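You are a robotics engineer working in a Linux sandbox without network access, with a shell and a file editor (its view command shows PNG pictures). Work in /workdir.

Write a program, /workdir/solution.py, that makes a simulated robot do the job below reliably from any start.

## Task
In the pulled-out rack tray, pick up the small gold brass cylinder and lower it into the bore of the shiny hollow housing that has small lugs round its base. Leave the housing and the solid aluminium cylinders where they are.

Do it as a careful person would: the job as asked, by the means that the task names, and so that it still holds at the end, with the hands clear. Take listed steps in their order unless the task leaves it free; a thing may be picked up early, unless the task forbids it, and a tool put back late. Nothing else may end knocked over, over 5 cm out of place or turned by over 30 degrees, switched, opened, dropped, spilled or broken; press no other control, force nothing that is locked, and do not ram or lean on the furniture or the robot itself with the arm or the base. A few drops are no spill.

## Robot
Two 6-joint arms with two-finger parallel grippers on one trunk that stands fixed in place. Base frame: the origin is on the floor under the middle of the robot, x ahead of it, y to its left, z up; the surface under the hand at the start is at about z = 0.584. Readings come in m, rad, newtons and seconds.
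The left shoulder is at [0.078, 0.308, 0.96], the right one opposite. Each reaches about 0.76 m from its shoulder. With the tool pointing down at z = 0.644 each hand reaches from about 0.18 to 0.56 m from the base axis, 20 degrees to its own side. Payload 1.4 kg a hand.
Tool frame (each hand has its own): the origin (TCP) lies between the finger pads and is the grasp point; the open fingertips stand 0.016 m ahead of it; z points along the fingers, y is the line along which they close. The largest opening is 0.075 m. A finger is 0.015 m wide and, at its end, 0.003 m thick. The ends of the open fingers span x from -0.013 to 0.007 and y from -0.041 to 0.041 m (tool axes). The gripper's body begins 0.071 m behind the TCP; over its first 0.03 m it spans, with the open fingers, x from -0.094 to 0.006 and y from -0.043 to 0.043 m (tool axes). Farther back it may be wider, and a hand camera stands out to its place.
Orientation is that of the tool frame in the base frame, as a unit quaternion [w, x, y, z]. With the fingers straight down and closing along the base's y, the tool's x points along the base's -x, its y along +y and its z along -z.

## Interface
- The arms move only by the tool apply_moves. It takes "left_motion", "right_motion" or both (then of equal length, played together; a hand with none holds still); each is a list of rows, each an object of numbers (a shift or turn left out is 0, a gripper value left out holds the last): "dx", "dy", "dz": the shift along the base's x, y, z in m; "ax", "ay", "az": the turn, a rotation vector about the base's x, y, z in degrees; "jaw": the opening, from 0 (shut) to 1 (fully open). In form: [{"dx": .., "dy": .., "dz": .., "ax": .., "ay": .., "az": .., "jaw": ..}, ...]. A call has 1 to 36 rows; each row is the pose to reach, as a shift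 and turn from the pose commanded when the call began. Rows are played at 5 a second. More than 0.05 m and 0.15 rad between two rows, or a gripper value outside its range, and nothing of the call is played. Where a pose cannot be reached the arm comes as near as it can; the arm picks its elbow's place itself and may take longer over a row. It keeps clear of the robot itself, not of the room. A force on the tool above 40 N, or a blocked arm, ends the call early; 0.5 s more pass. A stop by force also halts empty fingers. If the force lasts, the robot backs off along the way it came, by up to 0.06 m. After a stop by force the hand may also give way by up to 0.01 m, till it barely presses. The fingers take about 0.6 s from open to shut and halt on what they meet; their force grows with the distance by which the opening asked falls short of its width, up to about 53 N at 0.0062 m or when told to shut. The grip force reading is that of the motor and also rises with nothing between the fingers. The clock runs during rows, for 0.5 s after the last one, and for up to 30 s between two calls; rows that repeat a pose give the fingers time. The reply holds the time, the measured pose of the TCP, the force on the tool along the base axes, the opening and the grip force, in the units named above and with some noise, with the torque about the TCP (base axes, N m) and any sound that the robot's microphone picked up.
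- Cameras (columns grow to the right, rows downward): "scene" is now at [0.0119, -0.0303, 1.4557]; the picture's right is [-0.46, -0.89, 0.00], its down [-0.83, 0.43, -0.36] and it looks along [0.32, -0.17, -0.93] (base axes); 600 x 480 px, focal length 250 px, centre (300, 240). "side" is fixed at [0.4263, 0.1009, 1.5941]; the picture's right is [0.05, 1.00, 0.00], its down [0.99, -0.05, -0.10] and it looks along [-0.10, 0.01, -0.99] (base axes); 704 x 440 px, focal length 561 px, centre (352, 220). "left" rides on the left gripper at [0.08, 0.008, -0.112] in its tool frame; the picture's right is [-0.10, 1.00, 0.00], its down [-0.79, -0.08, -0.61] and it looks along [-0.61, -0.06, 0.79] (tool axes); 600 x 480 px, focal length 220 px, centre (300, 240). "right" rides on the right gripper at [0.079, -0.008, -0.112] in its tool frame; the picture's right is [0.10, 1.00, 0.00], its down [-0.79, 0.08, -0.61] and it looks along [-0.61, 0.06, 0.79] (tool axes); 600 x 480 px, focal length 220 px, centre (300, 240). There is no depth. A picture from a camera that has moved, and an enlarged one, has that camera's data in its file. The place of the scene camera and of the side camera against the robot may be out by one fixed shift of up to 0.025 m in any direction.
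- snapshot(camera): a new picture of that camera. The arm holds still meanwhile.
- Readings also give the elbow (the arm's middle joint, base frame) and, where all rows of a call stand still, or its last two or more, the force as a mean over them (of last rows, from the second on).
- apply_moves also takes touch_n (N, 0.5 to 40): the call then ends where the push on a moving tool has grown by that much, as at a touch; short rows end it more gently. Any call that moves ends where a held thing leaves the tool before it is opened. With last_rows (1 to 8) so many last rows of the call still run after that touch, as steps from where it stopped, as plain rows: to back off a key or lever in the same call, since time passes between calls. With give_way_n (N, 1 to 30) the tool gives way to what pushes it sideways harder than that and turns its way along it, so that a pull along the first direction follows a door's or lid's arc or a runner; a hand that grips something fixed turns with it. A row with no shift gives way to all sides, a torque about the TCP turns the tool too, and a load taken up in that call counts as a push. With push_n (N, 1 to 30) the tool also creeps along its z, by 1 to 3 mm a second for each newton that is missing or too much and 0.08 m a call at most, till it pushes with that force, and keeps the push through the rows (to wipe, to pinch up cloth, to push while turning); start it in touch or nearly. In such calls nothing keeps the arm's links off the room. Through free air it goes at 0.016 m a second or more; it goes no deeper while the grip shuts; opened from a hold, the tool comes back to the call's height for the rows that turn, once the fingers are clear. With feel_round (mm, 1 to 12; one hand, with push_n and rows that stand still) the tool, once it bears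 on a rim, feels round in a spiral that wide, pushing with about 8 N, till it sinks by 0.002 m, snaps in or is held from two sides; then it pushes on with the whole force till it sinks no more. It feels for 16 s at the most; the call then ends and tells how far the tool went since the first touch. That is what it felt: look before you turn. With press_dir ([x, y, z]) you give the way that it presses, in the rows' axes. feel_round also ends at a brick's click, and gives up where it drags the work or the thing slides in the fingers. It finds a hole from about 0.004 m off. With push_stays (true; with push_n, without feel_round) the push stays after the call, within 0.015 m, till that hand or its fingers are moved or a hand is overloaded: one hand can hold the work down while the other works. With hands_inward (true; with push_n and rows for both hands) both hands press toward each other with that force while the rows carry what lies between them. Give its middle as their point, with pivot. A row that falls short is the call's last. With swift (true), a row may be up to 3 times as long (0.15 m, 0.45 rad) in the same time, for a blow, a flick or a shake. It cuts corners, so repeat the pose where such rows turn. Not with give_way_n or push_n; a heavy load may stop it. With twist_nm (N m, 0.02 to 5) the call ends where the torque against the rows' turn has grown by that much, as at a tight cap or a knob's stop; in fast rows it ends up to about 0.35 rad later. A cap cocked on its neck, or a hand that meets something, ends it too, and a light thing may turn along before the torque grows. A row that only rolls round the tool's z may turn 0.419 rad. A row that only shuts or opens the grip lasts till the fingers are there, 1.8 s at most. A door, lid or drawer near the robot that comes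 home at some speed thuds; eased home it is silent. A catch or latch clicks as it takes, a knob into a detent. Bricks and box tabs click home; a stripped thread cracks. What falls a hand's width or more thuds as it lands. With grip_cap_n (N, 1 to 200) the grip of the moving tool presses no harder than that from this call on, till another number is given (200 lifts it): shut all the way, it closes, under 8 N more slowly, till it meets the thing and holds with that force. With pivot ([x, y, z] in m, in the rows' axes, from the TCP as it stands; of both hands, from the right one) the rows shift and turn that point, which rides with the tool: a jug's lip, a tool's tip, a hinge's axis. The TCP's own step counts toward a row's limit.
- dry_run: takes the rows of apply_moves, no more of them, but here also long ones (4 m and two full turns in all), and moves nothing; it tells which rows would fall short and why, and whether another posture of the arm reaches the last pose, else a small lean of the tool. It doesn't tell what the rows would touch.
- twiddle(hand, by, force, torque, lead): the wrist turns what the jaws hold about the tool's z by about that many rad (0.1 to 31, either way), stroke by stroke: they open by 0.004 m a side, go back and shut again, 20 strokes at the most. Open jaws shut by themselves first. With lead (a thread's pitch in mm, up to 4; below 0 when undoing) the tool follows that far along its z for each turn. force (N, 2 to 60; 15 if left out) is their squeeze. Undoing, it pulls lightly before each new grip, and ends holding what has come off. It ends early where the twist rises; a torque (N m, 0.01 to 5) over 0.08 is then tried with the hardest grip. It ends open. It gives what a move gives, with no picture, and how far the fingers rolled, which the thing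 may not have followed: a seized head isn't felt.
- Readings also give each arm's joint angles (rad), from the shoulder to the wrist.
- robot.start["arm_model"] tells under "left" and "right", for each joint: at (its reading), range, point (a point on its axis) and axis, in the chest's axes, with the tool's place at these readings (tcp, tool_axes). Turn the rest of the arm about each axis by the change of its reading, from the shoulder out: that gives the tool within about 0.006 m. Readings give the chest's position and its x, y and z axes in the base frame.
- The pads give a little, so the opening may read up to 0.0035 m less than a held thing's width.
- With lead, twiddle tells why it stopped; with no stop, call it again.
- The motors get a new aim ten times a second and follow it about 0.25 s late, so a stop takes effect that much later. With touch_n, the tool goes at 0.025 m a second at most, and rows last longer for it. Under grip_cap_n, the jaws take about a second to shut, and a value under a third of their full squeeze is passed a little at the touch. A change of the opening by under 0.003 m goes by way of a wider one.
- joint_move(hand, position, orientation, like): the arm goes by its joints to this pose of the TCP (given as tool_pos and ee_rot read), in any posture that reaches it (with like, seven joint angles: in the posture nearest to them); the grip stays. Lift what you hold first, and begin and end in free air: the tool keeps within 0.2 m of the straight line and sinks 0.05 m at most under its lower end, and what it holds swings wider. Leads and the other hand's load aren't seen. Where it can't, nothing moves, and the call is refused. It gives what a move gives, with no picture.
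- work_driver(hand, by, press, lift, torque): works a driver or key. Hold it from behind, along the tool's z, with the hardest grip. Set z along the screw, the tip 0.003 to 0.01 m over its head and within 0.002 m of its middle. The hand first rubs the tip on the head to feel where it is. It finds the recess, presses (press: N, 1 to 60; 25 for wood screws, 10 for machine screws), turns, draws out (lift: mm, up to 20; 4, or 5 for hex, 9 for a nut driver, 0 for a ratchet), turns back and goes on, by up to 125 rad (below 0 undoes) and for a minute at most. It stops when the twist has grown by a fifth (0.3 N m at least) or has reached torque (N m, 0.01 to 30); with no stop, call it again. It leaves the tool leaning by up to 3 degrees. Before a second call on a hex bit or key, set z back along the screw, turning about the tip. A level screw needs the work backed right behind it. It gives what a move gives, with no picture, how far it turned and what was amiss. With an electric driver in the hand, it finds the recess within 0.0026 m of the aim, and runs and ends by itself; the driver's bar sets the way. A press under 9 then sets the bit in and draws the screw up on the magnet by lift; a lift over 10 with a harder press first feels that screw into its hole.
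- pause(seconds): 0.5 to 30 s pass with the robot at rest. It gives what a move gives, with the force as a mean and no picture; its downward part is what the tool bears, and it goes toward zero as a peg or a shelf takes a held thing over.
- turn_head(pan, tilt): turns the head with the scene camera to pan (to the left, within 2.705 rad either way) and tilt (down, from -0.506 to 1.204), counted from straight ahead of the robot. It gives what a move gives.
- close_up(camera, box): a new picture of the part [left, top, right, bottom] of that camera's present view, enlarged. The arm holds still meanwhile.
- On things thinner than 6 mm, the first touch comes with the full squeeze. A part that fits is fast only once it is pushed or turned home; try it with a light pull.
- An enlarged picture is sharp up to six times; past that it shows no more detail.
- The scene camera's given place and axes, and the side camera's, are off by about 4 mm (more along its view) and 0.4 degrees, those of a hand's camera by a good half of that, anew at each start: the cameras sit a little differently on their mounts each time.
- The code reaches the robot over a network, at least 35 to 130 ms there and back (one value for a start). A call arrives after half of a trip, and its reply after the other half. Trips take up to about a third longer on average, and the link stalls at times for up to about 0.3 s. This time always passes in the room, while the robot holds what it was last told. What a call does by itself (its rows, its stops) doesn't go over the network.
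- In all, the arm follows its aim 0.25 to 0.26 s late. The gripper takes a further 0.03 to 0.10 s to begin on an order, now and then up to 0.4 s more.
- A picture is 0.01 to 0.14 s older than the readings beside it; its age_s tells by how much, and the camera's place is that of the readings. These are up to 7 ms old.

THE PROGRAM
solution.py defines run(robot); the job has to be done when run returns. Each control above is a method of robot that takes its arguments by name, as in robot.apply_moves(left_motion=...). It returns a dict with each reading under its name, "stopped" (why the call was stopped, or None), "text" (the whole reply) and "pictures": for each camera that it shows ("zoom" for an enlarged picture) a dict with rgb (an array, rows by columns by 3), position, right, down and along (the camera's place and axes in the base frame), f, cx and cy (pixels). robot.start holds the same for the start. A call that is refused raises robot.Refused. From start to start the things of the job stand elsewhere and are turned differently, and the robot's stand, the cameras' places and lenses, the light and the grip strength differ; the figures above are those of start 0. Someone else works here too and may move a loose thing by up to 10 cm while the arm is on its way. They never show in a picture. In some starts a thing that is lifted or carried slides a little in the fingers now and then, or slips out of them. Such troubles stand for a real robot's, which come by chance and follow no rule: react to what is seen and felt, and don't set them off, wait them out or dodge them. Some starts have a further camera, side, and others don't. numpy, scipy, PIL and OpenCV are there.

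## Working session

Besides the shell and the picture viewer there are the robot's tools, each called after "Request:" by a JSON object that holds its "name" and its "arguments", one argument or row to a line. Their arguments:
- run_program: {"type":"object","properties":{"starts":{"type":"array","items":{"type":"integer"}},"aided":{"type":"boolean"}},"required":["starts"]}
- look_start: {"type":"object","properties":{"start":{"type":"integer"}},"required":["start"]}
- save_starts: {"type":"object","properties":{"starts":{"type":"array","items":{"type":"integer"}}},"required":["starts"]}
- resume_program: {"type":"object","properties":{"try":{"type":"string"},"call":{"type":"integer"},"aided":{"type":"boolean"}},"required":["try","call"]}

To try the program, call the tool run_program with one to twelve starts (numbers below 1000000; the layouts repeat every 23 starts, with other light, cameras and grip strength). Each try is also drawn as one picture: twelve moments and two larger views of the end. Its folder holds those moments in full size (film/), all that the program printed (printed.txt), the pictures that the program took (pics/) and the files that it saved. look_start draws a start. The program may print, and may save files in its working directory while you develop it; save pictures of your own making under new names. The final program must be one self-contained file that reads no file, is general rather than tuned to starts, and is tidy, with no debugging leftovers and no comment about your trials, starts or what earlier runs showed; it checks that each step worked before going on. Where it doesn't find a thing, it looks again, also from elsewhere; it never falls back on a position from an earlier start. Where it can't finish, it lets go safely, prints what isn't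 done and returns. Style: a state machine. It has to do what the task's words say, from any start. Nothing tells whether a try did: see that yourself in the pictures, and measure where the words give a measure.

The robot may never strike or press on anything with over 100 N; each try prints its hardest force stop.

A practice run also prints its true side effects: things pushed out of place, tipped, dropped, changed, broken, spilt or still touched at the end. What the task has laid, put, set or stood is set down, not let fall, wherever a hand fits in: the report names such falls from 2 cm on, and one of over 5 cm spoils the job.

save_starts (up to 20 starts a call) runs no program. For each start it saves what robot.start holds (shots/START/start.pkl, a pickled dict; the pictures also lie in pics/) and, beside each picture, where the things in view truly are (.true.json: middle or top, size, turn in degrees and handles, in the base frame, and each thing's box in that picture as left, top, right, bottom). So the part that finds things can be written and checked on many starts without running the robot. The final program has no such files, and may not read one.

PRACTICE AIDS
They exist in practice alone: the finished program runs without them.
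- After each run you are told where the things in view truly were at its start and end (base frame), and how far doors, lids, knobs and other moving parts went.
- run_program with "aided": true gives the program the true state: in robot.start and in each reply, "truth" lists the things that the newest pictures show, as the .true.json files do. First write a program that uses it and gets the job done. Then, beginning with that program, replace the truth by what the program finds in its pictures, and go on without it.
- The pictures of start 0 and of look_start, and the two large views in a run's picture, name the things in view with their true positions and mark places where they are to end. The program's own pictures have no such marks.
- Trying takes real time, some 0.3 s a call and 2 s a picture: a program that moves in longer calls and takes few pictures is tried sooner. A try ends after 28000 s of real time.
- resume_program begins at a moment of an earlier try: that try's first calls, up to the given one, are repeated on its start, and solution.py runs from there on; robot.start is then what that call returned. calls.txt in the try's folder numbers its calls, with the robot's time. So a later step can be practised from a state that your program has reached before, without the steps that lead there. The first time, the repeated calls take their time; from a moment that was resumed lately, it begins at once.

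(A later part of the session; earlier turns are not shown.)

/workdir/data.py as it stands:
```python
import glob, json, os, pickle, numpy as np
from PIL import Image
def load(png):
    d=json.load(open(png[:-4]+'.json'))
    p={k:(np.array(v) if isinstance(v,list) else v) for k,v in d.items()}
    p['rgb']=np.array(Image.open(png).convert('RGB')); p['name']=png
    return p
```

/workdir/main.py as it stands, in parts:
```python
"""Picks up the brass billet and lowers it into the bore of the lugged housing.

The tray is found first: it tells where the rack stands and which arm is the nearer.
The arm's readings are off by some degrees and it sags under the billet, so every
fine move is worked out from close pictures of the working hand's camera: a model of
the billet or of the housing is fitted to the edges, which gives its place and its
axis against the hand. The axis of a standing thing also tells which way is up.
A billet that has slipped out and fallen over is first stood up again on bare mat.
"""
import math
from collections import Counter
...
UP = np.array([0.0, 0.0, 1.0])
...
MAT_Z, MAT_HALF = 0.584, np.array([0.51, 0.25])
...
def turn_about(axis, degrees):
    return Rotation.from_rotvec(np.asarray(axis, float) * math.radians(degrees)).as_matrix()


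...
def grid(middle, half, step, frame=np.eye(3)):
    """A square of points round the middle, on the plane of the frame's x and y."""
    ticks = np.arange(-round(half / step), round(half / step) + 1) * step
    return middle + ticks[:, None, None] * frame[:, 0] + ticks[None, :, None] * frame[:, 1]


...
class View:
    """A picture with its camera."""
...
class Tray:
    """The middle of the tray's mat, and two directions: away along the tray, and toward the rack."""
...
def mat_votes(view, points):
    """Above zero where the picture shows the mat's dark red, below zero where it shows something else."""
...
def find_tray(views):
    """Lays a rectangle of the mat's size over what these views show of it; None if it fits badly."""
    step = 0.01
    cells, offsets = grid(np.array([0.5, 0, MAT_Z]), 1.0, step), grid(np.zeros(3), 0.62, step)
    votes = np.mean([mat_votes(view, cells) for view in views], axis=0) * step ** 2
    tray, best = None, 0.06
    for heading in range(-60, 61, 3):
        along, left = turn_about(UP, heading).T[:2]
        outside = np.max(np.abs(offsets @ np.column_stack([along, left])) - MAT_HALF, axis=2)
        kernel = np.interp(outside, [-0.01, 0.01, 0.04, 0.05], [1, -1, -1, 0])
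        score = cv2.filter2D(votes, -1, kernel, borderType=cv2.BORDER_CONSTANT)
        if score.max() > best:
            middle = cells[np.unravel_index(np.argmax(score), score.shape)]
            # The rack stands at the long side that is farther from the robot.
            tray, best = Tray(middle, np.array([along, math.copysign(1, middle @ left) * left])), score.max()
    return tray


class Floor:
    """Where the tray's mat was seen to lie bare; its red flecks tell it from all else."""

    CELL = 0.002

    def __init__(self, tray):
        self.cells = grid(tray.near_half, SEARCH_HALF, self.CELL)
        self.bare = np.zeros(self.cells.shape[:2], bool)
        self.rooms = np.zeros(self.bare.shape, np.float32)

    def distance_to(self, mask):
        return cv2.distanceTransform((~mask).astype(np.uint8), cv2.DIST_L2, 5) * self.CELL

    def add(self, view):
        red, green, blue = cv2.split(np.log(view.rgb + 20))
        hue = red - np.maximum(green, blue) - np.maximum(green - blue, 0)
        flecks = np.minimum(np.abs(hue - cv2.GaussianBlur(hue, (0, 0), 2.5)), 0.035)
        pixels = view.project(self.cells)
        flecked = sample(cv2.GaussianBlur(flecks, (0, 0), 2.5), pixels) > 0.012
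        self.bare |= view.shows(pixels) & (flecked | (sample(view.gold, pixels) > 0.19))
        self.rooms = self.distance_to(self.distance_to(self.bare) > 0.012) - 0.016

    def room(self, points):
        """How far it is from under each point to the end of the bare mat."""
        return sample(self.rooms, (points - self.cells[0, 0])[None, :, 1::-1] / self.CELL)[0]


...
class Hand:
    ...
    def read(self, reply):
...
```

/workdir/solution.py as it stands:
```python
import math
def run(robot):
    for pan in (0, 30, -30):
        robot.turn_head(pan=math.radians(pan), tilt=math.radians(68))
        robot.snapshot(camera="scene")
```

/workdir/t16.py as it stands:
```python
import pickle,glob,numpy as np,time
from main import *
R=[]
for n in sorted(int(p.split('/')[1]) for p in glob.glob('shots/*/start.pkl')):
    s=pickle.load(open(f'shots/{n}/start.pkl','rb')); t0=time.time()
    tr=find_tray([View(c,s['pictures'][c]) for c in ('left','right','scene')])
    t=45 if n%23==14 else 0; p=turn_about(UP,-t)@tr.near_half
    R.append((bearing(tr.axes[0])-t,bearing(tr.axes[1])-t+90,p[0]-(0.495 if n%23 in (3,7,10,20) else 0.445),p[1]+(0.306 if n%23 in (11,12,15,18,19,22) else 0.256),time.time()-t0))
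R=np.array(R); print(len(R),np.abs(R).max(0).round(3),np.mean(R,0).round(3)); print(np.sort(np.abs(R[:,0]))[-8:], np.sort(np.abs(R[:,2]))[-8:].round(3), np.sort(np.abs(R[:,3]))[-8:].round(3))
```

Request:
{"name": "run_program", "arguments": {
  "starts": [175,244,198,290,451,83,658,428,641,69,9,620],
  "aided": true
}}

```text
start 175: the program ran to its end; ended at 5 s after 6 calls; force stops 0; side effects: none; picture: runs/052_start175/film.png
truly, at the start (base frame, m): 40 x 55 mm brass billet middle [0.383, 0.192, 0.611], turned -106.0 degrees; machined housing middle [0.264, 0.074, 0.612], turned 58.0 degrees; 120 x 57 mm aluminium disc middle [0.46, 0.383, 0.612], turned -130.0 degrees
truly, at the end (base frame, m): 40 x 55 mm brass billet middle [0.383, 0.192, 0.611], turned -106.0 degrees; machined housing middle [0.264, 0.074, 0.612], turned 58.0 degrees; 120 x 57 mm aluminium disc middle [0.46, 0.383, 0.612], turned -130.0 degrees

start 244: the program ran to its end; ended at 5 s after 6 calls; force stops 0; side effects: none; picture: runs/052_start244/film.png
truly, at the start (base frame, m): 40 x 55 mm brass billet middle [0.383, 0.192, 0.611], turned -106.0 degrees; machined housing middle [0.264, 0.074, 0.612], turned 58.0 degrees; 120 x 57 mm aluminium disc middle [0.46, 0.383, 0.612], turned -130.0 degrees
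truly, at the end (base frame, m): 40 x 55 mm brass billet middle [0.383, 0.192, 0.611], turned -106.0 degrees; machined housing middle [0.264, 0.074, 0.612], turned 58.0 degrees; 120 x 57 mm aluminium disc middle [0.46, 0.383, 0.612], turned -130.0 degrees

start 198: the program ran to its end; ended at 5 s after 6 calls; force stops 0; side effects: none; picture: runs/052_start198/film.png
truly, at the start (base frame, m): 40 x 55 mm brass billet middle [0.383, 0.192, 0.611], turned -106.0 degrees; machined housing middle [0.264, 0.074, 0.612], turned 58.0 degrees; 120 x 57 mm aluminium disc middle [0.46, 0.383, 0.612], turned -130.0 degrees
truly, at the end (base frame, m): 40 x 55 mm brass billet middle [0.383, 0.192, 0.611], turned -106.0 degrees; machined housing middle [0.264, 0.074, 0.612], turned 58.0 degrees; 120 x 57 mm aluminium disc middle [0.46, 0.383, 0.612], turned -130.0 degrees

start 290: the program ran to its end; ended at 5 s after 6 calls; force stops 0; side effects: none; picture: runs/052_start290/film.png
truly, at the start (base frame, m): 40 x 55 mm brass billet middle [0.383, 0.192, 0.611], turned -106.0 degrees; machined housing middle [0.264, 0.074, 0.612], turned 58.0 degrees; 120 x 57 mm aluminium disc middle [0.46, 0.383, 0.612], turned -130.0 degrees
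truly, at the end (base frame, m): 40 x 55 mm brass billet middle [0.383, 0.192, 0.611], turned -106.0 degrees; machined housing middle [0.264, 0.074, 0.612], turned 58.0 degrees; 120 x 57 mm aluminium disc middle [0.46, 0.383, 0.612], turned -130.0 degrees

start 451: the program ran to its end; ended at 5 s after 6 calls; force stops 0; side effects: none; picture: runs/052_start451/film.png
truly, at the start (base frame, m): 40 x 55 mm brass billet middle [0.383, 0.192, 0.611], turned -106.0 degrees; machined housing middle [0.264, 0.074, 0.612], turned 58.0 degrees; 120 x 57 mm aluminium disc middle [0.46, 0.383, 0.612], turned -130.0 degrees; upper middle rack drawer middle [0.676, 0.314, 0.576], slid to 0.527 (shut 0.0, open 0.527); 114 x 57 mm aluminium disc middle [0.72, 0.264, 0.612], turned 22.0 degrees
truly, at the end (base frame, m): 40 x 55 mm brass billet middle [0.383, 0.192, 0.611], turned -106.0 degrees; machined housing middle [0.264, 0.074, 0.612], turned 58.0 degrees; 120 x 57 mm aluminium disc middle [0.46, 0.383, 0.612], turned -130.0 degrees; upper middle rack drawer middle [0.676, 0.314, 0.576], slid to 0.527 (shut 0.0, open 0.527); 114 x 57 mm aluminium disc middle [0.72, 0.264, 0.612], turned 22.0 degrees
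truly, parts that move: upper middle rack drawer slides from 0 (shut) to 527 (open) mm: 527 at the start, 527 to 527 on the way, 527 at the end

start 83: the program ran to its end; ended at 5 s after 6 calls; force stops 0; side effects: none; picture: runs/052_start83/film.png
truly, at the start (base frame, m): 40 x 55 mm brass billet middle [0.383, 0.192, 0.611], turned -106.0 degrees; machined housing middle [0.264, 0.074, 0.612], turned 58.0 degrees; 120 x 57 mm aluminium disc middle [0.46, 0.383, 0.612], turned -130.0 degrees
truly, at the end (base frame, m): 40 x 55 mm brass billet middle [0.383, 0.192, 0.611], turned -106.0 degrees; machined housing middle [0.264, 0.074, 0.612], turned 58.0 degrees; 120 x 57 mm aluminium disc middle [0.46, 0.383, 0.612], turned -130.0 degrees

start 658: the program ran to its end; ended at 5 s after 6 calls; force stops 0; side effects: none; picture: runs/052_start658/film.png
truly, at the start (base frame, m): 40 x 55 mm brass billet middle [0.383, 0.192, 0.611], turned -106.0 degrees; machined housing middle [0.264, 0.074, 0.612], turned 58.0 degrees; 120 x 57 mm aluminium disc middle [0.46, 0.383, 0.612], turned -130.0 degrees
truly, at the end (base frame, m): 40 x 55 mm brass billet middle [0.383, 0.192, 0.611], turned -106.0 degrees; machined housing middle [0.264, 0.074, 0.612], turned 58.0 degrees; 120 x 57 mm aluminium disc middle [0.46, 0.383, 0.612], turned -130.0 degrees

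start 428: the program ran to its end; ended at 5 s after 6 calls; force stops 0; side effects: none; picture: runs/052_start428/film.png
truly, at the start (base frame, m): 40 x 55 mm brass billet middle [0.383, 0.192, 0.611], turned -106.0 degrees; machined housing middle [0.264, 0.074, 0.612], turned 58.0 degrees; 120 x 57 mm aluminium disc middle [0.46, 0.383, 0.612], turned -130.0 degrees
truly, at the end (base frame, m): 40 x 55 mm brass billet middle [0.383, 0.192, 0.611], turned -106.0 degrees; machined housing middle [0.264, 0.074, 0.612], turned 58.0 degrees; 120 x 57 mm aluminium disc middle [0.46, 0.383, 0.612], turned -130.0 degrees

start 641: the program ran to its end; ended at 5 s after 6 calls; force stops 0; side effects: none; picture: runs/052_start641/film.png
truly, at the start (base frame, m): 40 x 55 mm brass billet middle [0.48, -0.164, 0.611], turned -12.0 degrees; machined housing middle [0.292, -0.152, 0.612], turned 75.0 degrees; plywood offcut middle [0.459, -0.618, 0.977], turned -180.0 degrees; 89 x 160 mm aluminium billet middle [0.554, -0.59, 0.841], turned -160.0 degrees
truly, at the end (base frame, m): 40 x 55 mm brass billet middle [0.48, -0.164, 0.611], turned -12.0 degrees; machined housing middle [0.292, -0.152, 0.612], turned 75.0 degrees; plywood offcut middle [0.459, -0.618, 0.977], turned -180.0 degrees; 89 x 160 mm aluminium billet middle [0.554, -0.59, 0.841], turned -160.0 degrees

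start 69: the program ran to its end; ended at 5 s after 6 calls; force stops 0; side effects: none; picture: runs/052_start69/film.png
truly, at the start (base frame, m): 40 x 55 mm brass billet middle [0.553, -0.042, 0.611], turned 65.0 degrees; machined housing middle [0.376, -0.139, 0.612], turned 155.0 degrees; 89 x 160 mm aluminium billet middle [0.504, -0.59, 0.841], turned -160.0 degrees; plywood offcut middle [0.409, -0.618, 0.977], turned 180.0 degrees; upper middle rack drawer middle [0.7, -0.256, 0.576], slid to 0.527 (shut 0.0, open 0.527)
truly, at the end (base frame, m): 40 x 55 mm brass billet middle [0.553, -0.042, 0.611], turned 65.0 degrees; machined housing middle [0.376, -0.139, 0.612], turned 155.0 degrees; 89 x 160 mm aluminium billet middle [0.504, -0.59, 0.841], turned -160.0 degrees; plywood offcut middle [0.409, -0.618, 0.977], turned 180.0 degrees; upper middle rack drawer middle [0.7, -0.256, 0.576], slid to 0.527 (shut 0.0, open 0.527)
truly, parts that move: upper middle rack drawer slides from 0 (shut) to 527 (open) mm: 527 at the start, 527 to 527 on the way, 527 at the end

start 9: the program ran to its end; ended at 5 s after 6 calls; force stops 0; side effects: none; picture: runs/052_start9/film.png
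truly, at the start (base frame, m): 40 x 55 mm brass billet middle [0.537, -0.092, 0.611], turned -63.0 degrees; machined housing middle [0.417, -0.107, 0.612], turned 9.0 degrees; plywood offcut middle [0.409, -0.618, 0.977], turned 180.0 degrees; 89 x 160 mm aluminium billet middle [0.504, -0.59, 0.841], turned -160.0 degrees
truly, at the end (base frame, m): 40 x 55 mm brass billet middle [0.537, -0.092, 0.611], turned -63.0 degrees; machined housing middle [0.417, -0.107, 0.612], turned 9.0 degrees; plywood offcut middle [0.409, -0.618, 0.977], turned 180.0 degrees; 89 x 160 mm aluminium billet middle [0.504, -0.59, 0.841], turned -160.0 degrees

start 620: the program ran to its end; ended at 5 s after 6 calls; force stops 0; side effects: none; picture: runs/052_start620/film.png
truly, at the start (base frame, m): 40 x 55 mm brass billet middle [0.533, -0.29, 0.611], turned -22.0 degrees; machined housing middle [0.339, -0.245, 0.612], turned 77.0 degrees; plywood offcut middle [0.409, -0.668, 0.977], turned -180.0 degrees; 89 x 160 mm aluminium billet middle [0.504, -0.64, 0.841], turned -160.0 degrees
truly, at the end (base frame, m): 40 x 55 mm brass billet middle [0.533, -0.29, 0.611], turned -22.0 degrees; machined housing middle [0.339, -0.245, 0.612], turned 77.0 degrees; plywood offcut middle [0.409, -0.668, 0.977], turned -180.0 degrees; 89 x 160 mm aluminium billet middle [0.504, -0.64, 0.841], turned -160.0 degrees
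```

```bash
cd /workdir && cp main.py solution.py && cat > t22.py <<'E'
import pickle,glob,numpy as np,time
from main import *
from data import load
step=0.01
cells, offsets = grid(np.array([0.5, 0, MAT_Z]), 1.0, step), grid(np.zeros(3), 0.62, step)
H=np.arange(-90,90,3)
K=[np.interp(np.max(np.abs(offsets @ turn_about(UP,h)[:,:2]) - MAT_HALF, axis=2), [-0.01, 0.01, 0.04, 0.05], [1, -1, -1, 0]) for h in H]
out=[]
for d in sorted(glob.glob('runs/052_*')):
    n=int(d.split('start')[1])
    ps=sorted(glob.glob(d+'/pics/*.png'))
    V={p.split('/')[-1][:-4]:View(p.split('_')[-1][:-4],load(p)) for p in ps}
    sc=[k for k in V if 'scene' in k]
    M={k:mat_votes(v,cells) for k,v in V.items()}
    line=f'{n:4d} '
    for name,keys in (('start',['000_left','000_right',sc[0]]),('+0',['000_left','000_right',*sc[:2]]),('+3',['000_left','000_right',*sc]),('scenes',sc)):
        votes=np.mean([M[k] for k in keys],axis=0)*step**2
        S=[cv2.filter2D(votes,-1,k,borderType=cv2.BORDER_CONSTANT) for k in K]
        m=np.array([s.max() for s in S])
        t=45 if n%23==14 else 0
        dd=np.abs((H-t+90)%180-90)
        i=np.argmax(np.where(dd>25,m,-9)); j=np.argmax(m)
        line+=f'| {name} {H[j]} {m[j]:.3f} 2nd {H[i]} {m[i]/m[dd<10].max():.2f} '
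        if name in('start','+3') and n in (175,244,290,641):
            im=cv2.cvtColor(cv2.resize((100+200*votes/step**2).clip(0,255).astype(np.uint8),None,fx=2,fy=2),cv2.COLOR_GRAY2BGR)
            for q,col in ((j,(0,255,0)),(i,(0,0,255))):
                mid=cells[np.unravel_index(np.argmax(S[q]),S[q].shape)]
                c=mid+np.array([[.51,.25,0],[.51,-.25,0],[-.51,-.25,0],[-.51,.25,0]])@turn_about(UP,H[q]).T
                cv2.polylines(im,[((c-cells[0,0])[:,1::-1]*200).astype(np.int32)],True,col)
            out.append(im[::-1,::-1])
    print(line)
cv2.imwrite('v/m.png',np.vstack([np.hstack(out[0::2]),np.hstack(out[1::2])]))
E
python3 t22.py
```

```text
 175 | start 42 0.141 2nd 18 0.94 | +0 45 0.131 2nd 18 0.96 | +3 45 0.122 2nd 18 0.97 | scenes 15 0.106 2nd 15 1.03 
 198 | start 45 0.158 2nd 12 0.92 | +0 45 0.152 2nd 9 0.88 | +3 45 0.147 2nd 9 0.84 | scenes 45 0.139 2nd 9 0.80 
 244 | start 45 0.163 2nd 18 0.93 | +0 45 0.156 2nd 18 0.91 | +3 45 0.147 2nd 18 0.89 | scenes 42 0.133 2nd 18 0.89 
 290 | start 45 0.167 2nd 15 0.92 | +0 45 0.159 2nd 15 0.89 | +3 45 0.149 2nd 15 0.86 | scenes 45 0.135 2nd 12 0.81 
 428 | start 42 0.150 2nd 18 0.89 | +0 45 0.143 2nd 18 0.87 | +3 45 0.134 2nd 18 0.86 | scenes 45 0.118 2nd 15 0.88 
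 451 | start 45 0.143 2nd 18 0.91 | +0 45 0.136 2nd 18 0.92 | +3 45 0.133 2nd 18 0.91 | scenes 45 0.126 2nd 15 0.93 
 620 | start 0 0.141 2nd -75 0.79 | +0 0 0.142 2nd -87 0.75 | +3 0 0.140 2nd -27 0.71 | scenes 0 0.145 2nd -27 0.68 
 641 | start 0 0.156 2nd -84 0.83 | +0 0 0.171 2nd -81 0.74 | +3 0 0.182 2nd -27 0.68 | scenes 0 0.212 2nd -27 0.65 
 658 | start 45 0.136 2nd 18 0.89 | +0 45 0.127 2nd 18 0.89 | +3 45 0.119 2nd 18 0.85 | scenes 45 0.101 2nd 18 0.80 
  69 | start 0 0.163 2nd -66 0.81 | +0 0 0.183 2nd -27 0.75 | +3 0 0.199 2nd -27 0.71 | scenes 0 0.238 2nd -30 0.65 
  83 | start 45 0.171 2nd 18 0.91 | +0 45 0.168 2nd 18 0.87 | +3 45 0.163 2nd 18 0.84 | scenes 45 0.158 2nd 18 0.76 
   9 | start 0 0.164 2nd -63 0.80 | +0 0 0.166 2nd -27 0.82 | +3 0 0.167 2nd -27 0.84 | scenes -9 0.174 2nd -27 0.87 
```

View /workdir/v/m.png

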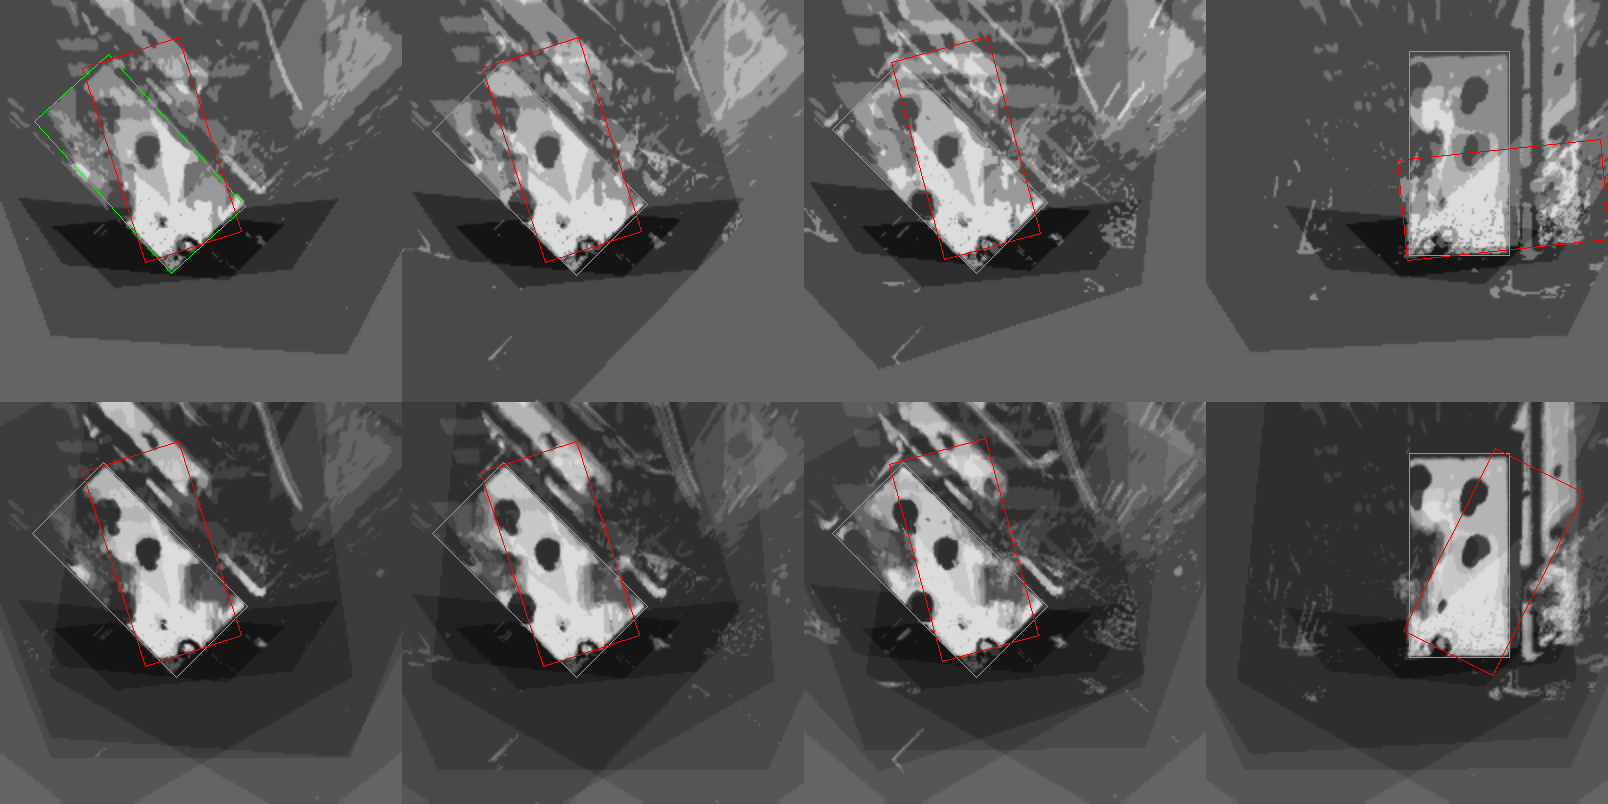

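```bash
cd /workdir && cat > t23.py <<'E'
import pickle,glob,numpy as np,time,os
from main import *
step=0.01
cells, offsets = grid(np.array([0.5, 0, MAT_Z]), 1.0, step), grid(np.zeros(3), 0.62, step)
H=np.arange(-90,90,3)
if not os.path.exists('votes.pkl'):
    D={}
    for n in sorted(int(p.split('/')[1]) for p in glob.glob('shots/*/start.pkl')):
        s=pickle.load(open(f'shots/{n}/start.pkl','rb'))
        D[n]=np.mean([mat_votes(View(c,s['pictures'][c]),cells) for c in ('left','right','scene')],axis=0).astype(np.float32)
    pickle.dump(D,open('votes.pkl','wb'))
D=pickle.load(open('votes.pkl','rb'))
O=[np.max(np.abs(offsets @ turn_about(UP,h)[:,:2]) - MAT_HALF, axis=2) for h in H]
dist=np.linalg.norm(cells[...,:2],axis=2)
def test(xs,ys,w):
    K=[np.interp(o,xs,ys).astype(np.float32) for o in O]; R=[]
    for n,v in D.items():
        votes=(v*w*step**2).astype(np.float32)
        S=[cv2.filter2D(votes,-1,k,borderType=cv2.BORDER_CONSTANT) for k in K]; m=np.array([s.max() for s in S])
        t=45 if n%23==14 else 0; d=np.abs((H-t+90)%180-90); j=np.argmax(m)
        p=turn_about(UP,-t)@(cells[np.unravel_index(np.argmax(S[j]),S[j].shape)]-0.255*turn_about(UP,H[j])[:,0])
        R.append((t,m[d<10].max(),m[d>20].max()/m[d<10].max(),d[j],p[0]-(0.495 if n%23 in (3,7,10,20) else 0.445),p[1]+(0.306 if n%23 in (11,12,15,18,19,22) else 0.256)))
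    R=np.array(R); a=R[:,0]>0
    return 'min score %.3f  worst ratio turned %.2f other %.2f  err %s'%(R[:,1].min(),R[a,2].max(),R[~a,2].max(),np.abs(R[:,3:]).max(0).round(3))
one=np.ones_like(dist); near=np.clip(1.5-dist,0.1,1)
for name,xs,ys in (('base',[-0.01,0.01,0.04,0.05],[1,-1,-1,0]),
                   ('out2',[-0.01,0.01,0.04,0.05],[1,-2,-2,0]),
                   ('edge.5',[-0.08,-0.05,-0.01,0.01,0.04,0.05],[0.5,1,1,-1,-1,0]),
                   ('edge.25',[-0.08,-0.05,-0.01,0.01,0.04,0.05],[0.25,1,1,-1,-1,0]),
                   ('edge0',[-0.08,-0.05,-0.01,0.01,0.04,0.05],[0,1,1,-1,-1,0])):
    for wn,w in (('flat',one),('near',near)): print(name,wn,test(xs,ys,w),flush=True)
E
time python3 t23.py
```

```text
base flat min score 0.127  worst ratio turned 0.94 other 0.86  err [3.    0.04  0.026]
base near min score 0.103  worst ratio turned 0.91 other 0.91  err [3.    0.04  0.026]
out2 flat min score 0.147  worst ratio turned 0.89 other 0.82  err [3.    0.04  0.026]
out2 near min score 0.121  worst ratio turned 0.87 other 0.91  err [3.    0.04  0.026]
edge.5 flat min score 0.083  worst ratio turned 0.88 other 0.84  err [3.    0.05  0.026]
edge.5 near min score 0.070  worst ratio turned 0.86 other 0.86  err [3.    0.05  0.026]
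edge.25 flat min score 0.060  worst ratio turned 0.85 other 0.81  err [3.    0.06  0.026]
edge.25 near min score 0.050  worst ratio turned 0.84 other 0.85  err [3.    0.05  0.026]
edge0 flat min score 0.037  worst ratio turned 0.79 other 0.81  err [3.    0.06  0.026]
edge0 near min score 0.029  worst ratio turned 0.81 other 0.93  err [3.    0.07  0.026]
real	9m11.102s
user	9m2.962s
sys	0m7.685s
```

```bash
cd /workdir && python3 - <<'E'
s=open('main.py').read()
old=s[s.index("    tray, best = None, 0.06\n"):s.index("class Floor:")]
new='''    tray, best = None, 0.07
    for heading in range(-90, 90, 3):
        axes = turn_about(UP, heading).T[:2]
        outside = np.max(np.abs(offsets @ axes.T) - MAT_HALF, axis=2)
        kernel = np.interp(outside, [-0.01, 0.01, 0.04, 0.05], [1, -2, -2, 0])
        score = cv2.filter2D(votes, -1, kernel, borderType=cv2.BORDER_CONSTANT)
        if score.max() > best:
            middle = cells[np.unravel_index(np.argmax(score), score.shape)]
            # The rack stands at the long side that is farther from the robot.
            tray, best = Tray(middle, np.copysign(1, axes @ middle)[:, None] * axes), score.max()
    return tray


'''
s=s.replace(old,new)
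old=s[:s.index('import math')]
new='''"""Picks up the brass billet and lowers it into the bore of the lugged housing.

The tray is found first: it tells where the rack stands and which arm is the nearer. The arm's readings are off by
some degrees and it sags under the billet, so every fine move is worked out from close pictures of the working hand's
camera: a model of the billet or of the housing is fitted to the edges, which gives its place and its axis against the
hand. The axis of a standing thing also tells which way is up. A billet that has slipped out and fallen over is first
stood up again on bare mat.
"""
'''
s=s.replace(old,new)
open('main.py','w').write(s)
E
awk 'length>120' main.py; python3 t16.py; cp main.py solution.py; cp main.py main_v4.py
```

```text
112 [3.    3.    0.04  0.026 0.991] [-0.054 -0.054  0.001  0.006  0.849]
[7.10542736e-15 7.10542736e-15 7.10542736e-15 7.10542736e-15
 3.00000000e+00 3.00000000e+00 3.00000000e+00 3.00000000e+00] [0.02 0.03 0.03 0.03 0.03 0.03 0.04 0.04] [0.016 0.016 0.026 0.026 0.026 0.026 0.026 0.026]
```

Request:
{"name": "run_program", "arguments": {
  "starts": [1000,1001,1002,1003,1004,1005,1006,1007,1008,1009,1010,1011],
  "aided": false
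}}

```text
start 1000: the program ran to its end; ended at 86 s after 94 calls; force stops 0; side effects: none; picture: runs/053_start1000/film.png
truly, at the start (base frame, m): 40 x 55 mm brass billet middle [0.52, -0.184, 0.611], turned 153.0 degrees; machined housing middle [0.411, -0.256, 0.612], turned 74.0 degrees; 89 x 160 mm aluminium billet middle [0.504, -0.64, 0.841], turned -160.0 degrees; plywood offcut middle [0.409, -0.668, 0.977], turned 180.0 degrees
truly, at the end (base frame, m): 40 x 55 mm brass billet middle [0.413, -0.257, 0.624], turned 152.0 degrees; machined housing middle [0.411, -0.256, 0.612], turned 73.0 degrees; 120 x 57 mm aluminium disc middle [0.7, -0.194, 0.612], turned -175.0 degrees
truly, parts that move: upper middle rack drawer slides from 0 (shut) to 527 (open) mm: 527 at the start, 527 to 527 on the way, 527 at the end; upper middle drawer runner slides from 0 (shut) to 266 (open) mm: 263.5 at the start, 263.5 to 263.5 on the way, 263.5 at the end
Done: the brass cylinder stands in the housing's bore.

start 1001: the program ran to its end; ended at 66 s after 73 calls; force stops 0; side effects: none; picture: runs/053_start1001/film.png
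truly, at the start (base frame, m): 40 x 55 mm brass billet middle [0.424, -0.202, 0.611], turned 76.0 degrees; machined housing middle [0.284, -0.112, 0.612], turned -17.0 degrees; plywood offcut middle [0.409, -0.668, 0.977], turned -180.0 degrees; 89 x 160 mm aluminium billet middle [0.504, -0.64, 0.841], turned -160.0 degrees; 120 x 57 mm aluminium disc middle [0.578, -0.104, 0.612], turned -175.0 degrees
truly, at the end (base frame, m): 40 x 55 mm brass billet middle [0.279, -0.116, 0.623], turned 100.0 degrees; machined housing middle [0.284, -0.112, 0.612], turned -17.0 degrees; 120 x 57 mm aluminium disc middle [0.578, -0.104, 0.612], turned -175.0 degrees
truly, parts that move: upper middle rack drawer slides from 0 (shut) to 527 (open) mm: 527 at the start, 527 to 527 on the way, 527 at the end
Done: the brass cylinder stands in the housing's bore.

start 1002: the program ran to its end; ended at 81 s after 104 calls; force stops 0; side effects: none; picture: runs/053_start1002/film.png
truly, at the start (base frame, m): 40 x 55 mm brass billet middle [0.502, -0.076, 0.611], turned 16.0 degrees; machined housing middle [0.3, -0.104, 0.612], turned 3.0 degrees; plywood offcut middle [0.409, -0.618, 0.977], turned 180.0 degrees; 89 x 160 mm aluminium billet middle [0.504, -0.59, 0.841], turned -160.0 degrees; 114 x 57 mm aluminium disc middle [0.707, -0.323, 0.612], turned -23.0 degrees
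truly, at the end (base frame, m): 40 x 55 mm brass billet middle [0.3, -0.103, 0.624], turned 25.0 degrees; machined housing middle [0.3, -0.104, 0.612], turned 3.0 degrees; 120 x 57 mm aluminium disc middle [0.607, -0.054, 0.612], turned -175.0 degrees; plywood offcut middle [0.409, -0.618, 0.977], turned 180.0 degrees; 89 x 160 mm aluminium billet middle [0.504, -0.59, 0.841], turned -160.0 degrees
truly, parts that move: upper middle rack drawer slides from 0 (shut) to 527 (open) mm: 527 at the start, 527 to 527 on the way, 527 at the end
Done: the brass cylinder stands in the housing's bore.

start 1003: the program ran to its end; ended at 75 s after 99 calls; force stops 0; side effects: none; picture: runs/053_start1003/film.png
truly, at the start (base frame, m): 40 x 55 mm brass billet middle [0.383, 0.192, 0.611], turned -106.0 degrees; machined housing middle [0.264, 0.074, 0.612], turned 58.0 degrees; 120 x 57 mm aluminium disc middle [0.46, 0.383, 0.612], turned -130.0 degrees; plywood offcut middle [0.726, -0.148, 0.977], turned -135.0 degrees; 89 x 160 mm aluminium billet middle [0.774, -0.061, 0.841], turned -115.0 degrees
truly, at the end (base frame, m): 40 x 55 mm brass billet middle [0.264, 0.075, 0.624], turned -152.0 degrees; machined housing middle [0.264, 0.074, 0.612], turned 58.0 degrees; 120 x 57 mm aluminium disc middle [0.46, 0.383, 0.612], turned -130.0 degrees
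truly, parts that move: upper middle rack drawer slides from 0 (shut) to 527 (open) mm: 527 at the start, 527 to 527 on the way, 527 at the end
Done: the brass cylinder stands in the housing's bore.

start 1004: the program ran to its end; ended at 64 s after 80 calls; force stops 0; side effects: none; picture: runs/053_start1004/film.png
truly, at the start (base frame, m): 40 x 55 mm brass billet middle [0.462, -0.262, 0.611], turned -132.0 degrees; machined housing middle [0.264, -0.159, 0.612], turned -56.0 degrees; plywood offcut middle [0.409, -0.668, 0.977], turned 180.0 degrees; 89 x 160 mm aluminium billet middle [0.504, -0.64, 0.841], turned -160.0 degrees
truly, at the end (base frame, m): 40 x 55 mm brass billet middle [0.266, -0.157, 0.623], turned -91.0 degrees; machined housing middle [0.264, -0.159, 0.612], turned -56.0 degrees; 120 x 57 mm aluminium disc middle [0.7, -0.217, 0.612], turned -175.0 degrees
truly, parts that move: upper middle rack drawer slides from 0 (shut) to 527 (open) mm: 527 at the start, 527 to 527 on the way, 527 at the end; upper middle drawer runner slides from 0 (shut) to 266 (open) mm: 263.5 at the start, 263.5 to 263.5 on the way, 263.5 at the end
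Done: the brass cylinder stands in the housing's bore.

start 1005: the program ran to its end; ended at 80 s after 138 calls; force stops 0; side effects: none; picture: runs/053_start1005/film.png
truly, at the start (base frame, m): 40 x 55 mm brass billet middle [0.594, -0.056, 0.611], turned 107.0 degrees; machined housing middle [0.397, -0.059, 0.612], turned 16.0 degrees; 89 x 160 mm aluminium billet middle [0.504, -0.59, 0.841], turned -160.0 degrees; plywood offcut middle [0.409, -0.618, 0.977], turned 180.0 degrees; 120 x 57 mm aluminium disc middle [0.7, -0.103, 0.612], turned -175.0 degrees; upper middle rack drawer middle [0.7, -0.256, 0.576], slid to 0.527 (shut 0.0, open 0.527)
truly, at the end (base frame, m): 40 x 55 mm brass billet middle [0.399, -0.059, 0.624], turned 123.0 degrees; machined housing middle [0.397, -0.059, 0.612], turned 16.0 degrees; plywood offcut middle [0.409, -0.618, 0.977], turned 180.0 degrees; 120 x 57 mm aluminium disc middle [0.7, -0.103, 0.612], turned -175.0 degrees
truly, parts that move: upper middle rack drawer slides from 0 (shut) to 527 (open) mm: 527 at the start, 527 to 527 on the way, 527 at the end
Done: the brass cylinder stands in the housing's bore.

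start 1006: the program ran to its end; ended at 60 s after 58 calls; force stops 0; side effects: none; picture: runs/053_start1006/film.png
truly, at the start (base frame, m): 40 x 55 mm brass billet middle [0.55, -0.251, 0.611], turned -66.0 degrees; machined housing middle [0.451, -0.143, 0.612], turned -105.0 degrees; 89 x 160 mm aluminium billet middle [0.504, -0.59, 0.841], turned -160.0 degrees; plywood offcut middle [0.409, -0.618, 0.977], turned -180.0 degrees
truly, at the end (base frame, m): 40 x 55 mm brass billet middle [0.453, -0.142, 0.624], turned -51.0 degrees; machined housing middle [0.451, -0.143, 0.612], turned -105.0 degrees; 120 x 57 mm aluminium disc middle [0.7, -0.144, 0.612], turned -175.0 degrees; plywood offcut middle [0.409, -0.618, 0.977], turned -180.0 degrees; 89 x 160 mm aluminium billet middle [0.504, -0.59, 0.841], turned -160.0 degrees
truly, parts that move: upper middle rack drawer slides from 0 (shut) to 527 (open) mm: 527 at the start, 527 to 527 on the way, 527 at the end; upper middle drawer runner slides from 0 (shut) to 266 (open) mm: 263.5 at the start, 263.5 to 263.5 on the way, 263.5 at the end
Done: the brass cylinder stands in the housing's bore.

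start 1007: the program ran to its end; ended at 90 s after 107 calls; force stops 0; side effects: none; picture: runs/053_start1007/film.png
truly, at the start (base frame, m): 40 x 55 mm brass billet middle [0.512, -0.231, 0.611], turned -118.0 degrees; machined housing middle [0.322, -0.145, 0.612], turned 24.0 degrees; plywood offcut middle [0.409, -0.668, 0.977], turned 180.0 degrees; 89 x 160 mm aluminium billet middle [0.504, -0.64, 0.841], turned -160.0 degrees; 120 x 57 mm aluminium disc middle [0.568, -0.104, 0.612], turned -175.0 degrees
truly, at the end (base frame, m): 40 x 55 mm brass billet middle [0.322, -0.145, 0.624], turned -111.0 degrees; machined housing middle [0.322, -0.145, 0.612], turned 24.0 degrees; 120 x 57 mm aluminium disc middle [0.568, -0.104, 0.612], turned -175.0 degrees
truly, parts that move: upper middle rack drawer slides from 0 (shut) to 527 (open) mm: 527 at the start, 527 to 527 on the way, 527 at the end; upper middle drawer runner slides from 0 (shut) to 266 (open) mm: 263.5 at the start, 263.5 to 263.5 on the way, 263.5 at the end
Done: the brass cylinder stands in the housing's bore.

start 1008: the program ran to its end; ended at 80 s after 122 calls; force stops 0; side effects: none; picture: runs/053_start1008/film.png
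truly, at the start (base frame, m): 40 x 55 mm brass billet middle [0.508, -0.132, 0.611], turned 52.0 degrees; machined housing middle [0.41, -0.272, 0.612], turned 56.0 degrees; 89 x 160 mm aluminium billet middle [0.504, -0.64, 0.841], turned -160.0 degrees; plywood offcut middle [0.409, -0.668, 0.977], turned -180.0 degrees
truly, at the end (base frame, m): 40 x 55 mm brass billet middle [0.414, -0.272, 0.624], turned 39.0 degrees; machined housing middle [0.41, -0.272, 0.612], turned 56.0 degrees; 120 x 57 mm aluminium disc middle [0.7, -0.138, 0.612], turned -175.0 degrees
truly, parts that move: upper middle rack drawer slides from 0 (shut) to 527 (open) mm: 527 at the start, 527 to 527 on the way, 527 at the end
Done: the brass cylinder stands in the housing's bore.

start 1009: the program ran to its end; ended at 67 s after 84 calls; force stops 0; side effects: none; picture: runs/053_start1009/film.png
truly, at the start (base frame, m): 40 x 55 mm brass billet middle [0.48, -0.164, 0.611], turned -12.0 degrees; machined housing middle [0.292, -0.152, 0.612], turned 75.0 degrees; plywood offcut middle [0.459, -0.618, 0.977], turned -180.0 degrees; 89 x 160 mm aluminium billet middle [0.554, -0.59, 0.841], turned -160.0 degrees
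truly, at the end (base frame, m): 40 x 55 mm brass billet middle [0.294, -0.152, 0.624], turned 25.0 degrees; machined housing middle [0.292, -0.152, 0.612], turned 75.0 degrees; 120 x 57 mm aluminium disc middle [0.646, -0.054, 0.612], turned -175.0 degrees
truly, parts that move: upper middle rack drawer slides from 0 (shut) to 527 (open) mm: 527 at the start, 527 to 527 on the way, 527 at the end
Done: the brass cylinder stands in the housing's bore.

start 1010: the program ran to its end; ended at 74 s after 171 calls; force stops 0; side effects: none; picture: runs/053_start1010/film.png
truly, at the start (base frame, m): 40 x 55 mm brass billet middle [0.626, -0.034, 0.611], turned 176.0 degrees; machined housing middle [0.316, -0.129, 0.612], turned 144.0 degrees; plywood offcut middle [0.409, -0.618, 0.977], turned 180.0 degrees; 89 x 160 mm aluminium billet middle [0.504, -0.59, 0.841], turned -160.0 degrees
truly, at the end (base frame, m): 40 x 55 mm brass billet middle [0.317, -0.128, 0.624], turned -174.0 degrees; machined housing middle [0.316, -0.129, 0.612], turned 144.0 degrees; 120 x 57 mm aluminium disc middle [0.7, -0.146, 0.612], turned -175.0 degrees; plywood offcut middle [0.409, -0.618, 0.977], turned 180.0 degrees; 89 x 160 mm aluminium billet middle [0.504, -0.59, 0.841], turned -160.0 degrees
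truly, parts that move: upper middle rack drawer slides from 0 (shut) to 527 (open) mm: 527 at the start, 527 to 527 on the way, 527 at the end
Done: the brass cylinder stands in the housing's bore.

start 1011: the program ran to its end; ended at 66 s after 88 calls; force stops 0; side effects: none; picture: runs/053_start1011/film.png
truly, at the start (base frame, m): 40 x 55 mm brass billet middle [0.533, -0.29, 0.611], turned -22.0 degrees; machined housing middle [0.339, -0.245, 0.612], turned 77.0 degrees; plywood offcut middle [0.409, -0.668, 0.977], turned -180.0 degrees; 89 x 160 mm aluminium billet middle [0.504, -0.64, 0.841], turned -160.0 degrees
truly, at the end (base frame, m): 40 x 55 mm brass billet middle [0.342, -0.245, 0.624], turned -3.0 degrees; machined housing middle [0.339, -0.245, 0.612], turned 77.0 degrees; 120 x 57 mm aluminium disc middle [0.7, -0.151, 0.612], turned -175.0 degrees
truly, parts that move: upper middle rack drawer slides from 0 (shut) to 527 (open) mm: 527 at the start, 527 to 527 on the way, 527 at the end; upper middle drawer runner slides from 0 (shut) to 266 (open) mm: 263.5 at the start, 263.5 to 263.5 on the way, 263.5 at the end
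Done: the brass cylinder stands in the housing's bore.
```

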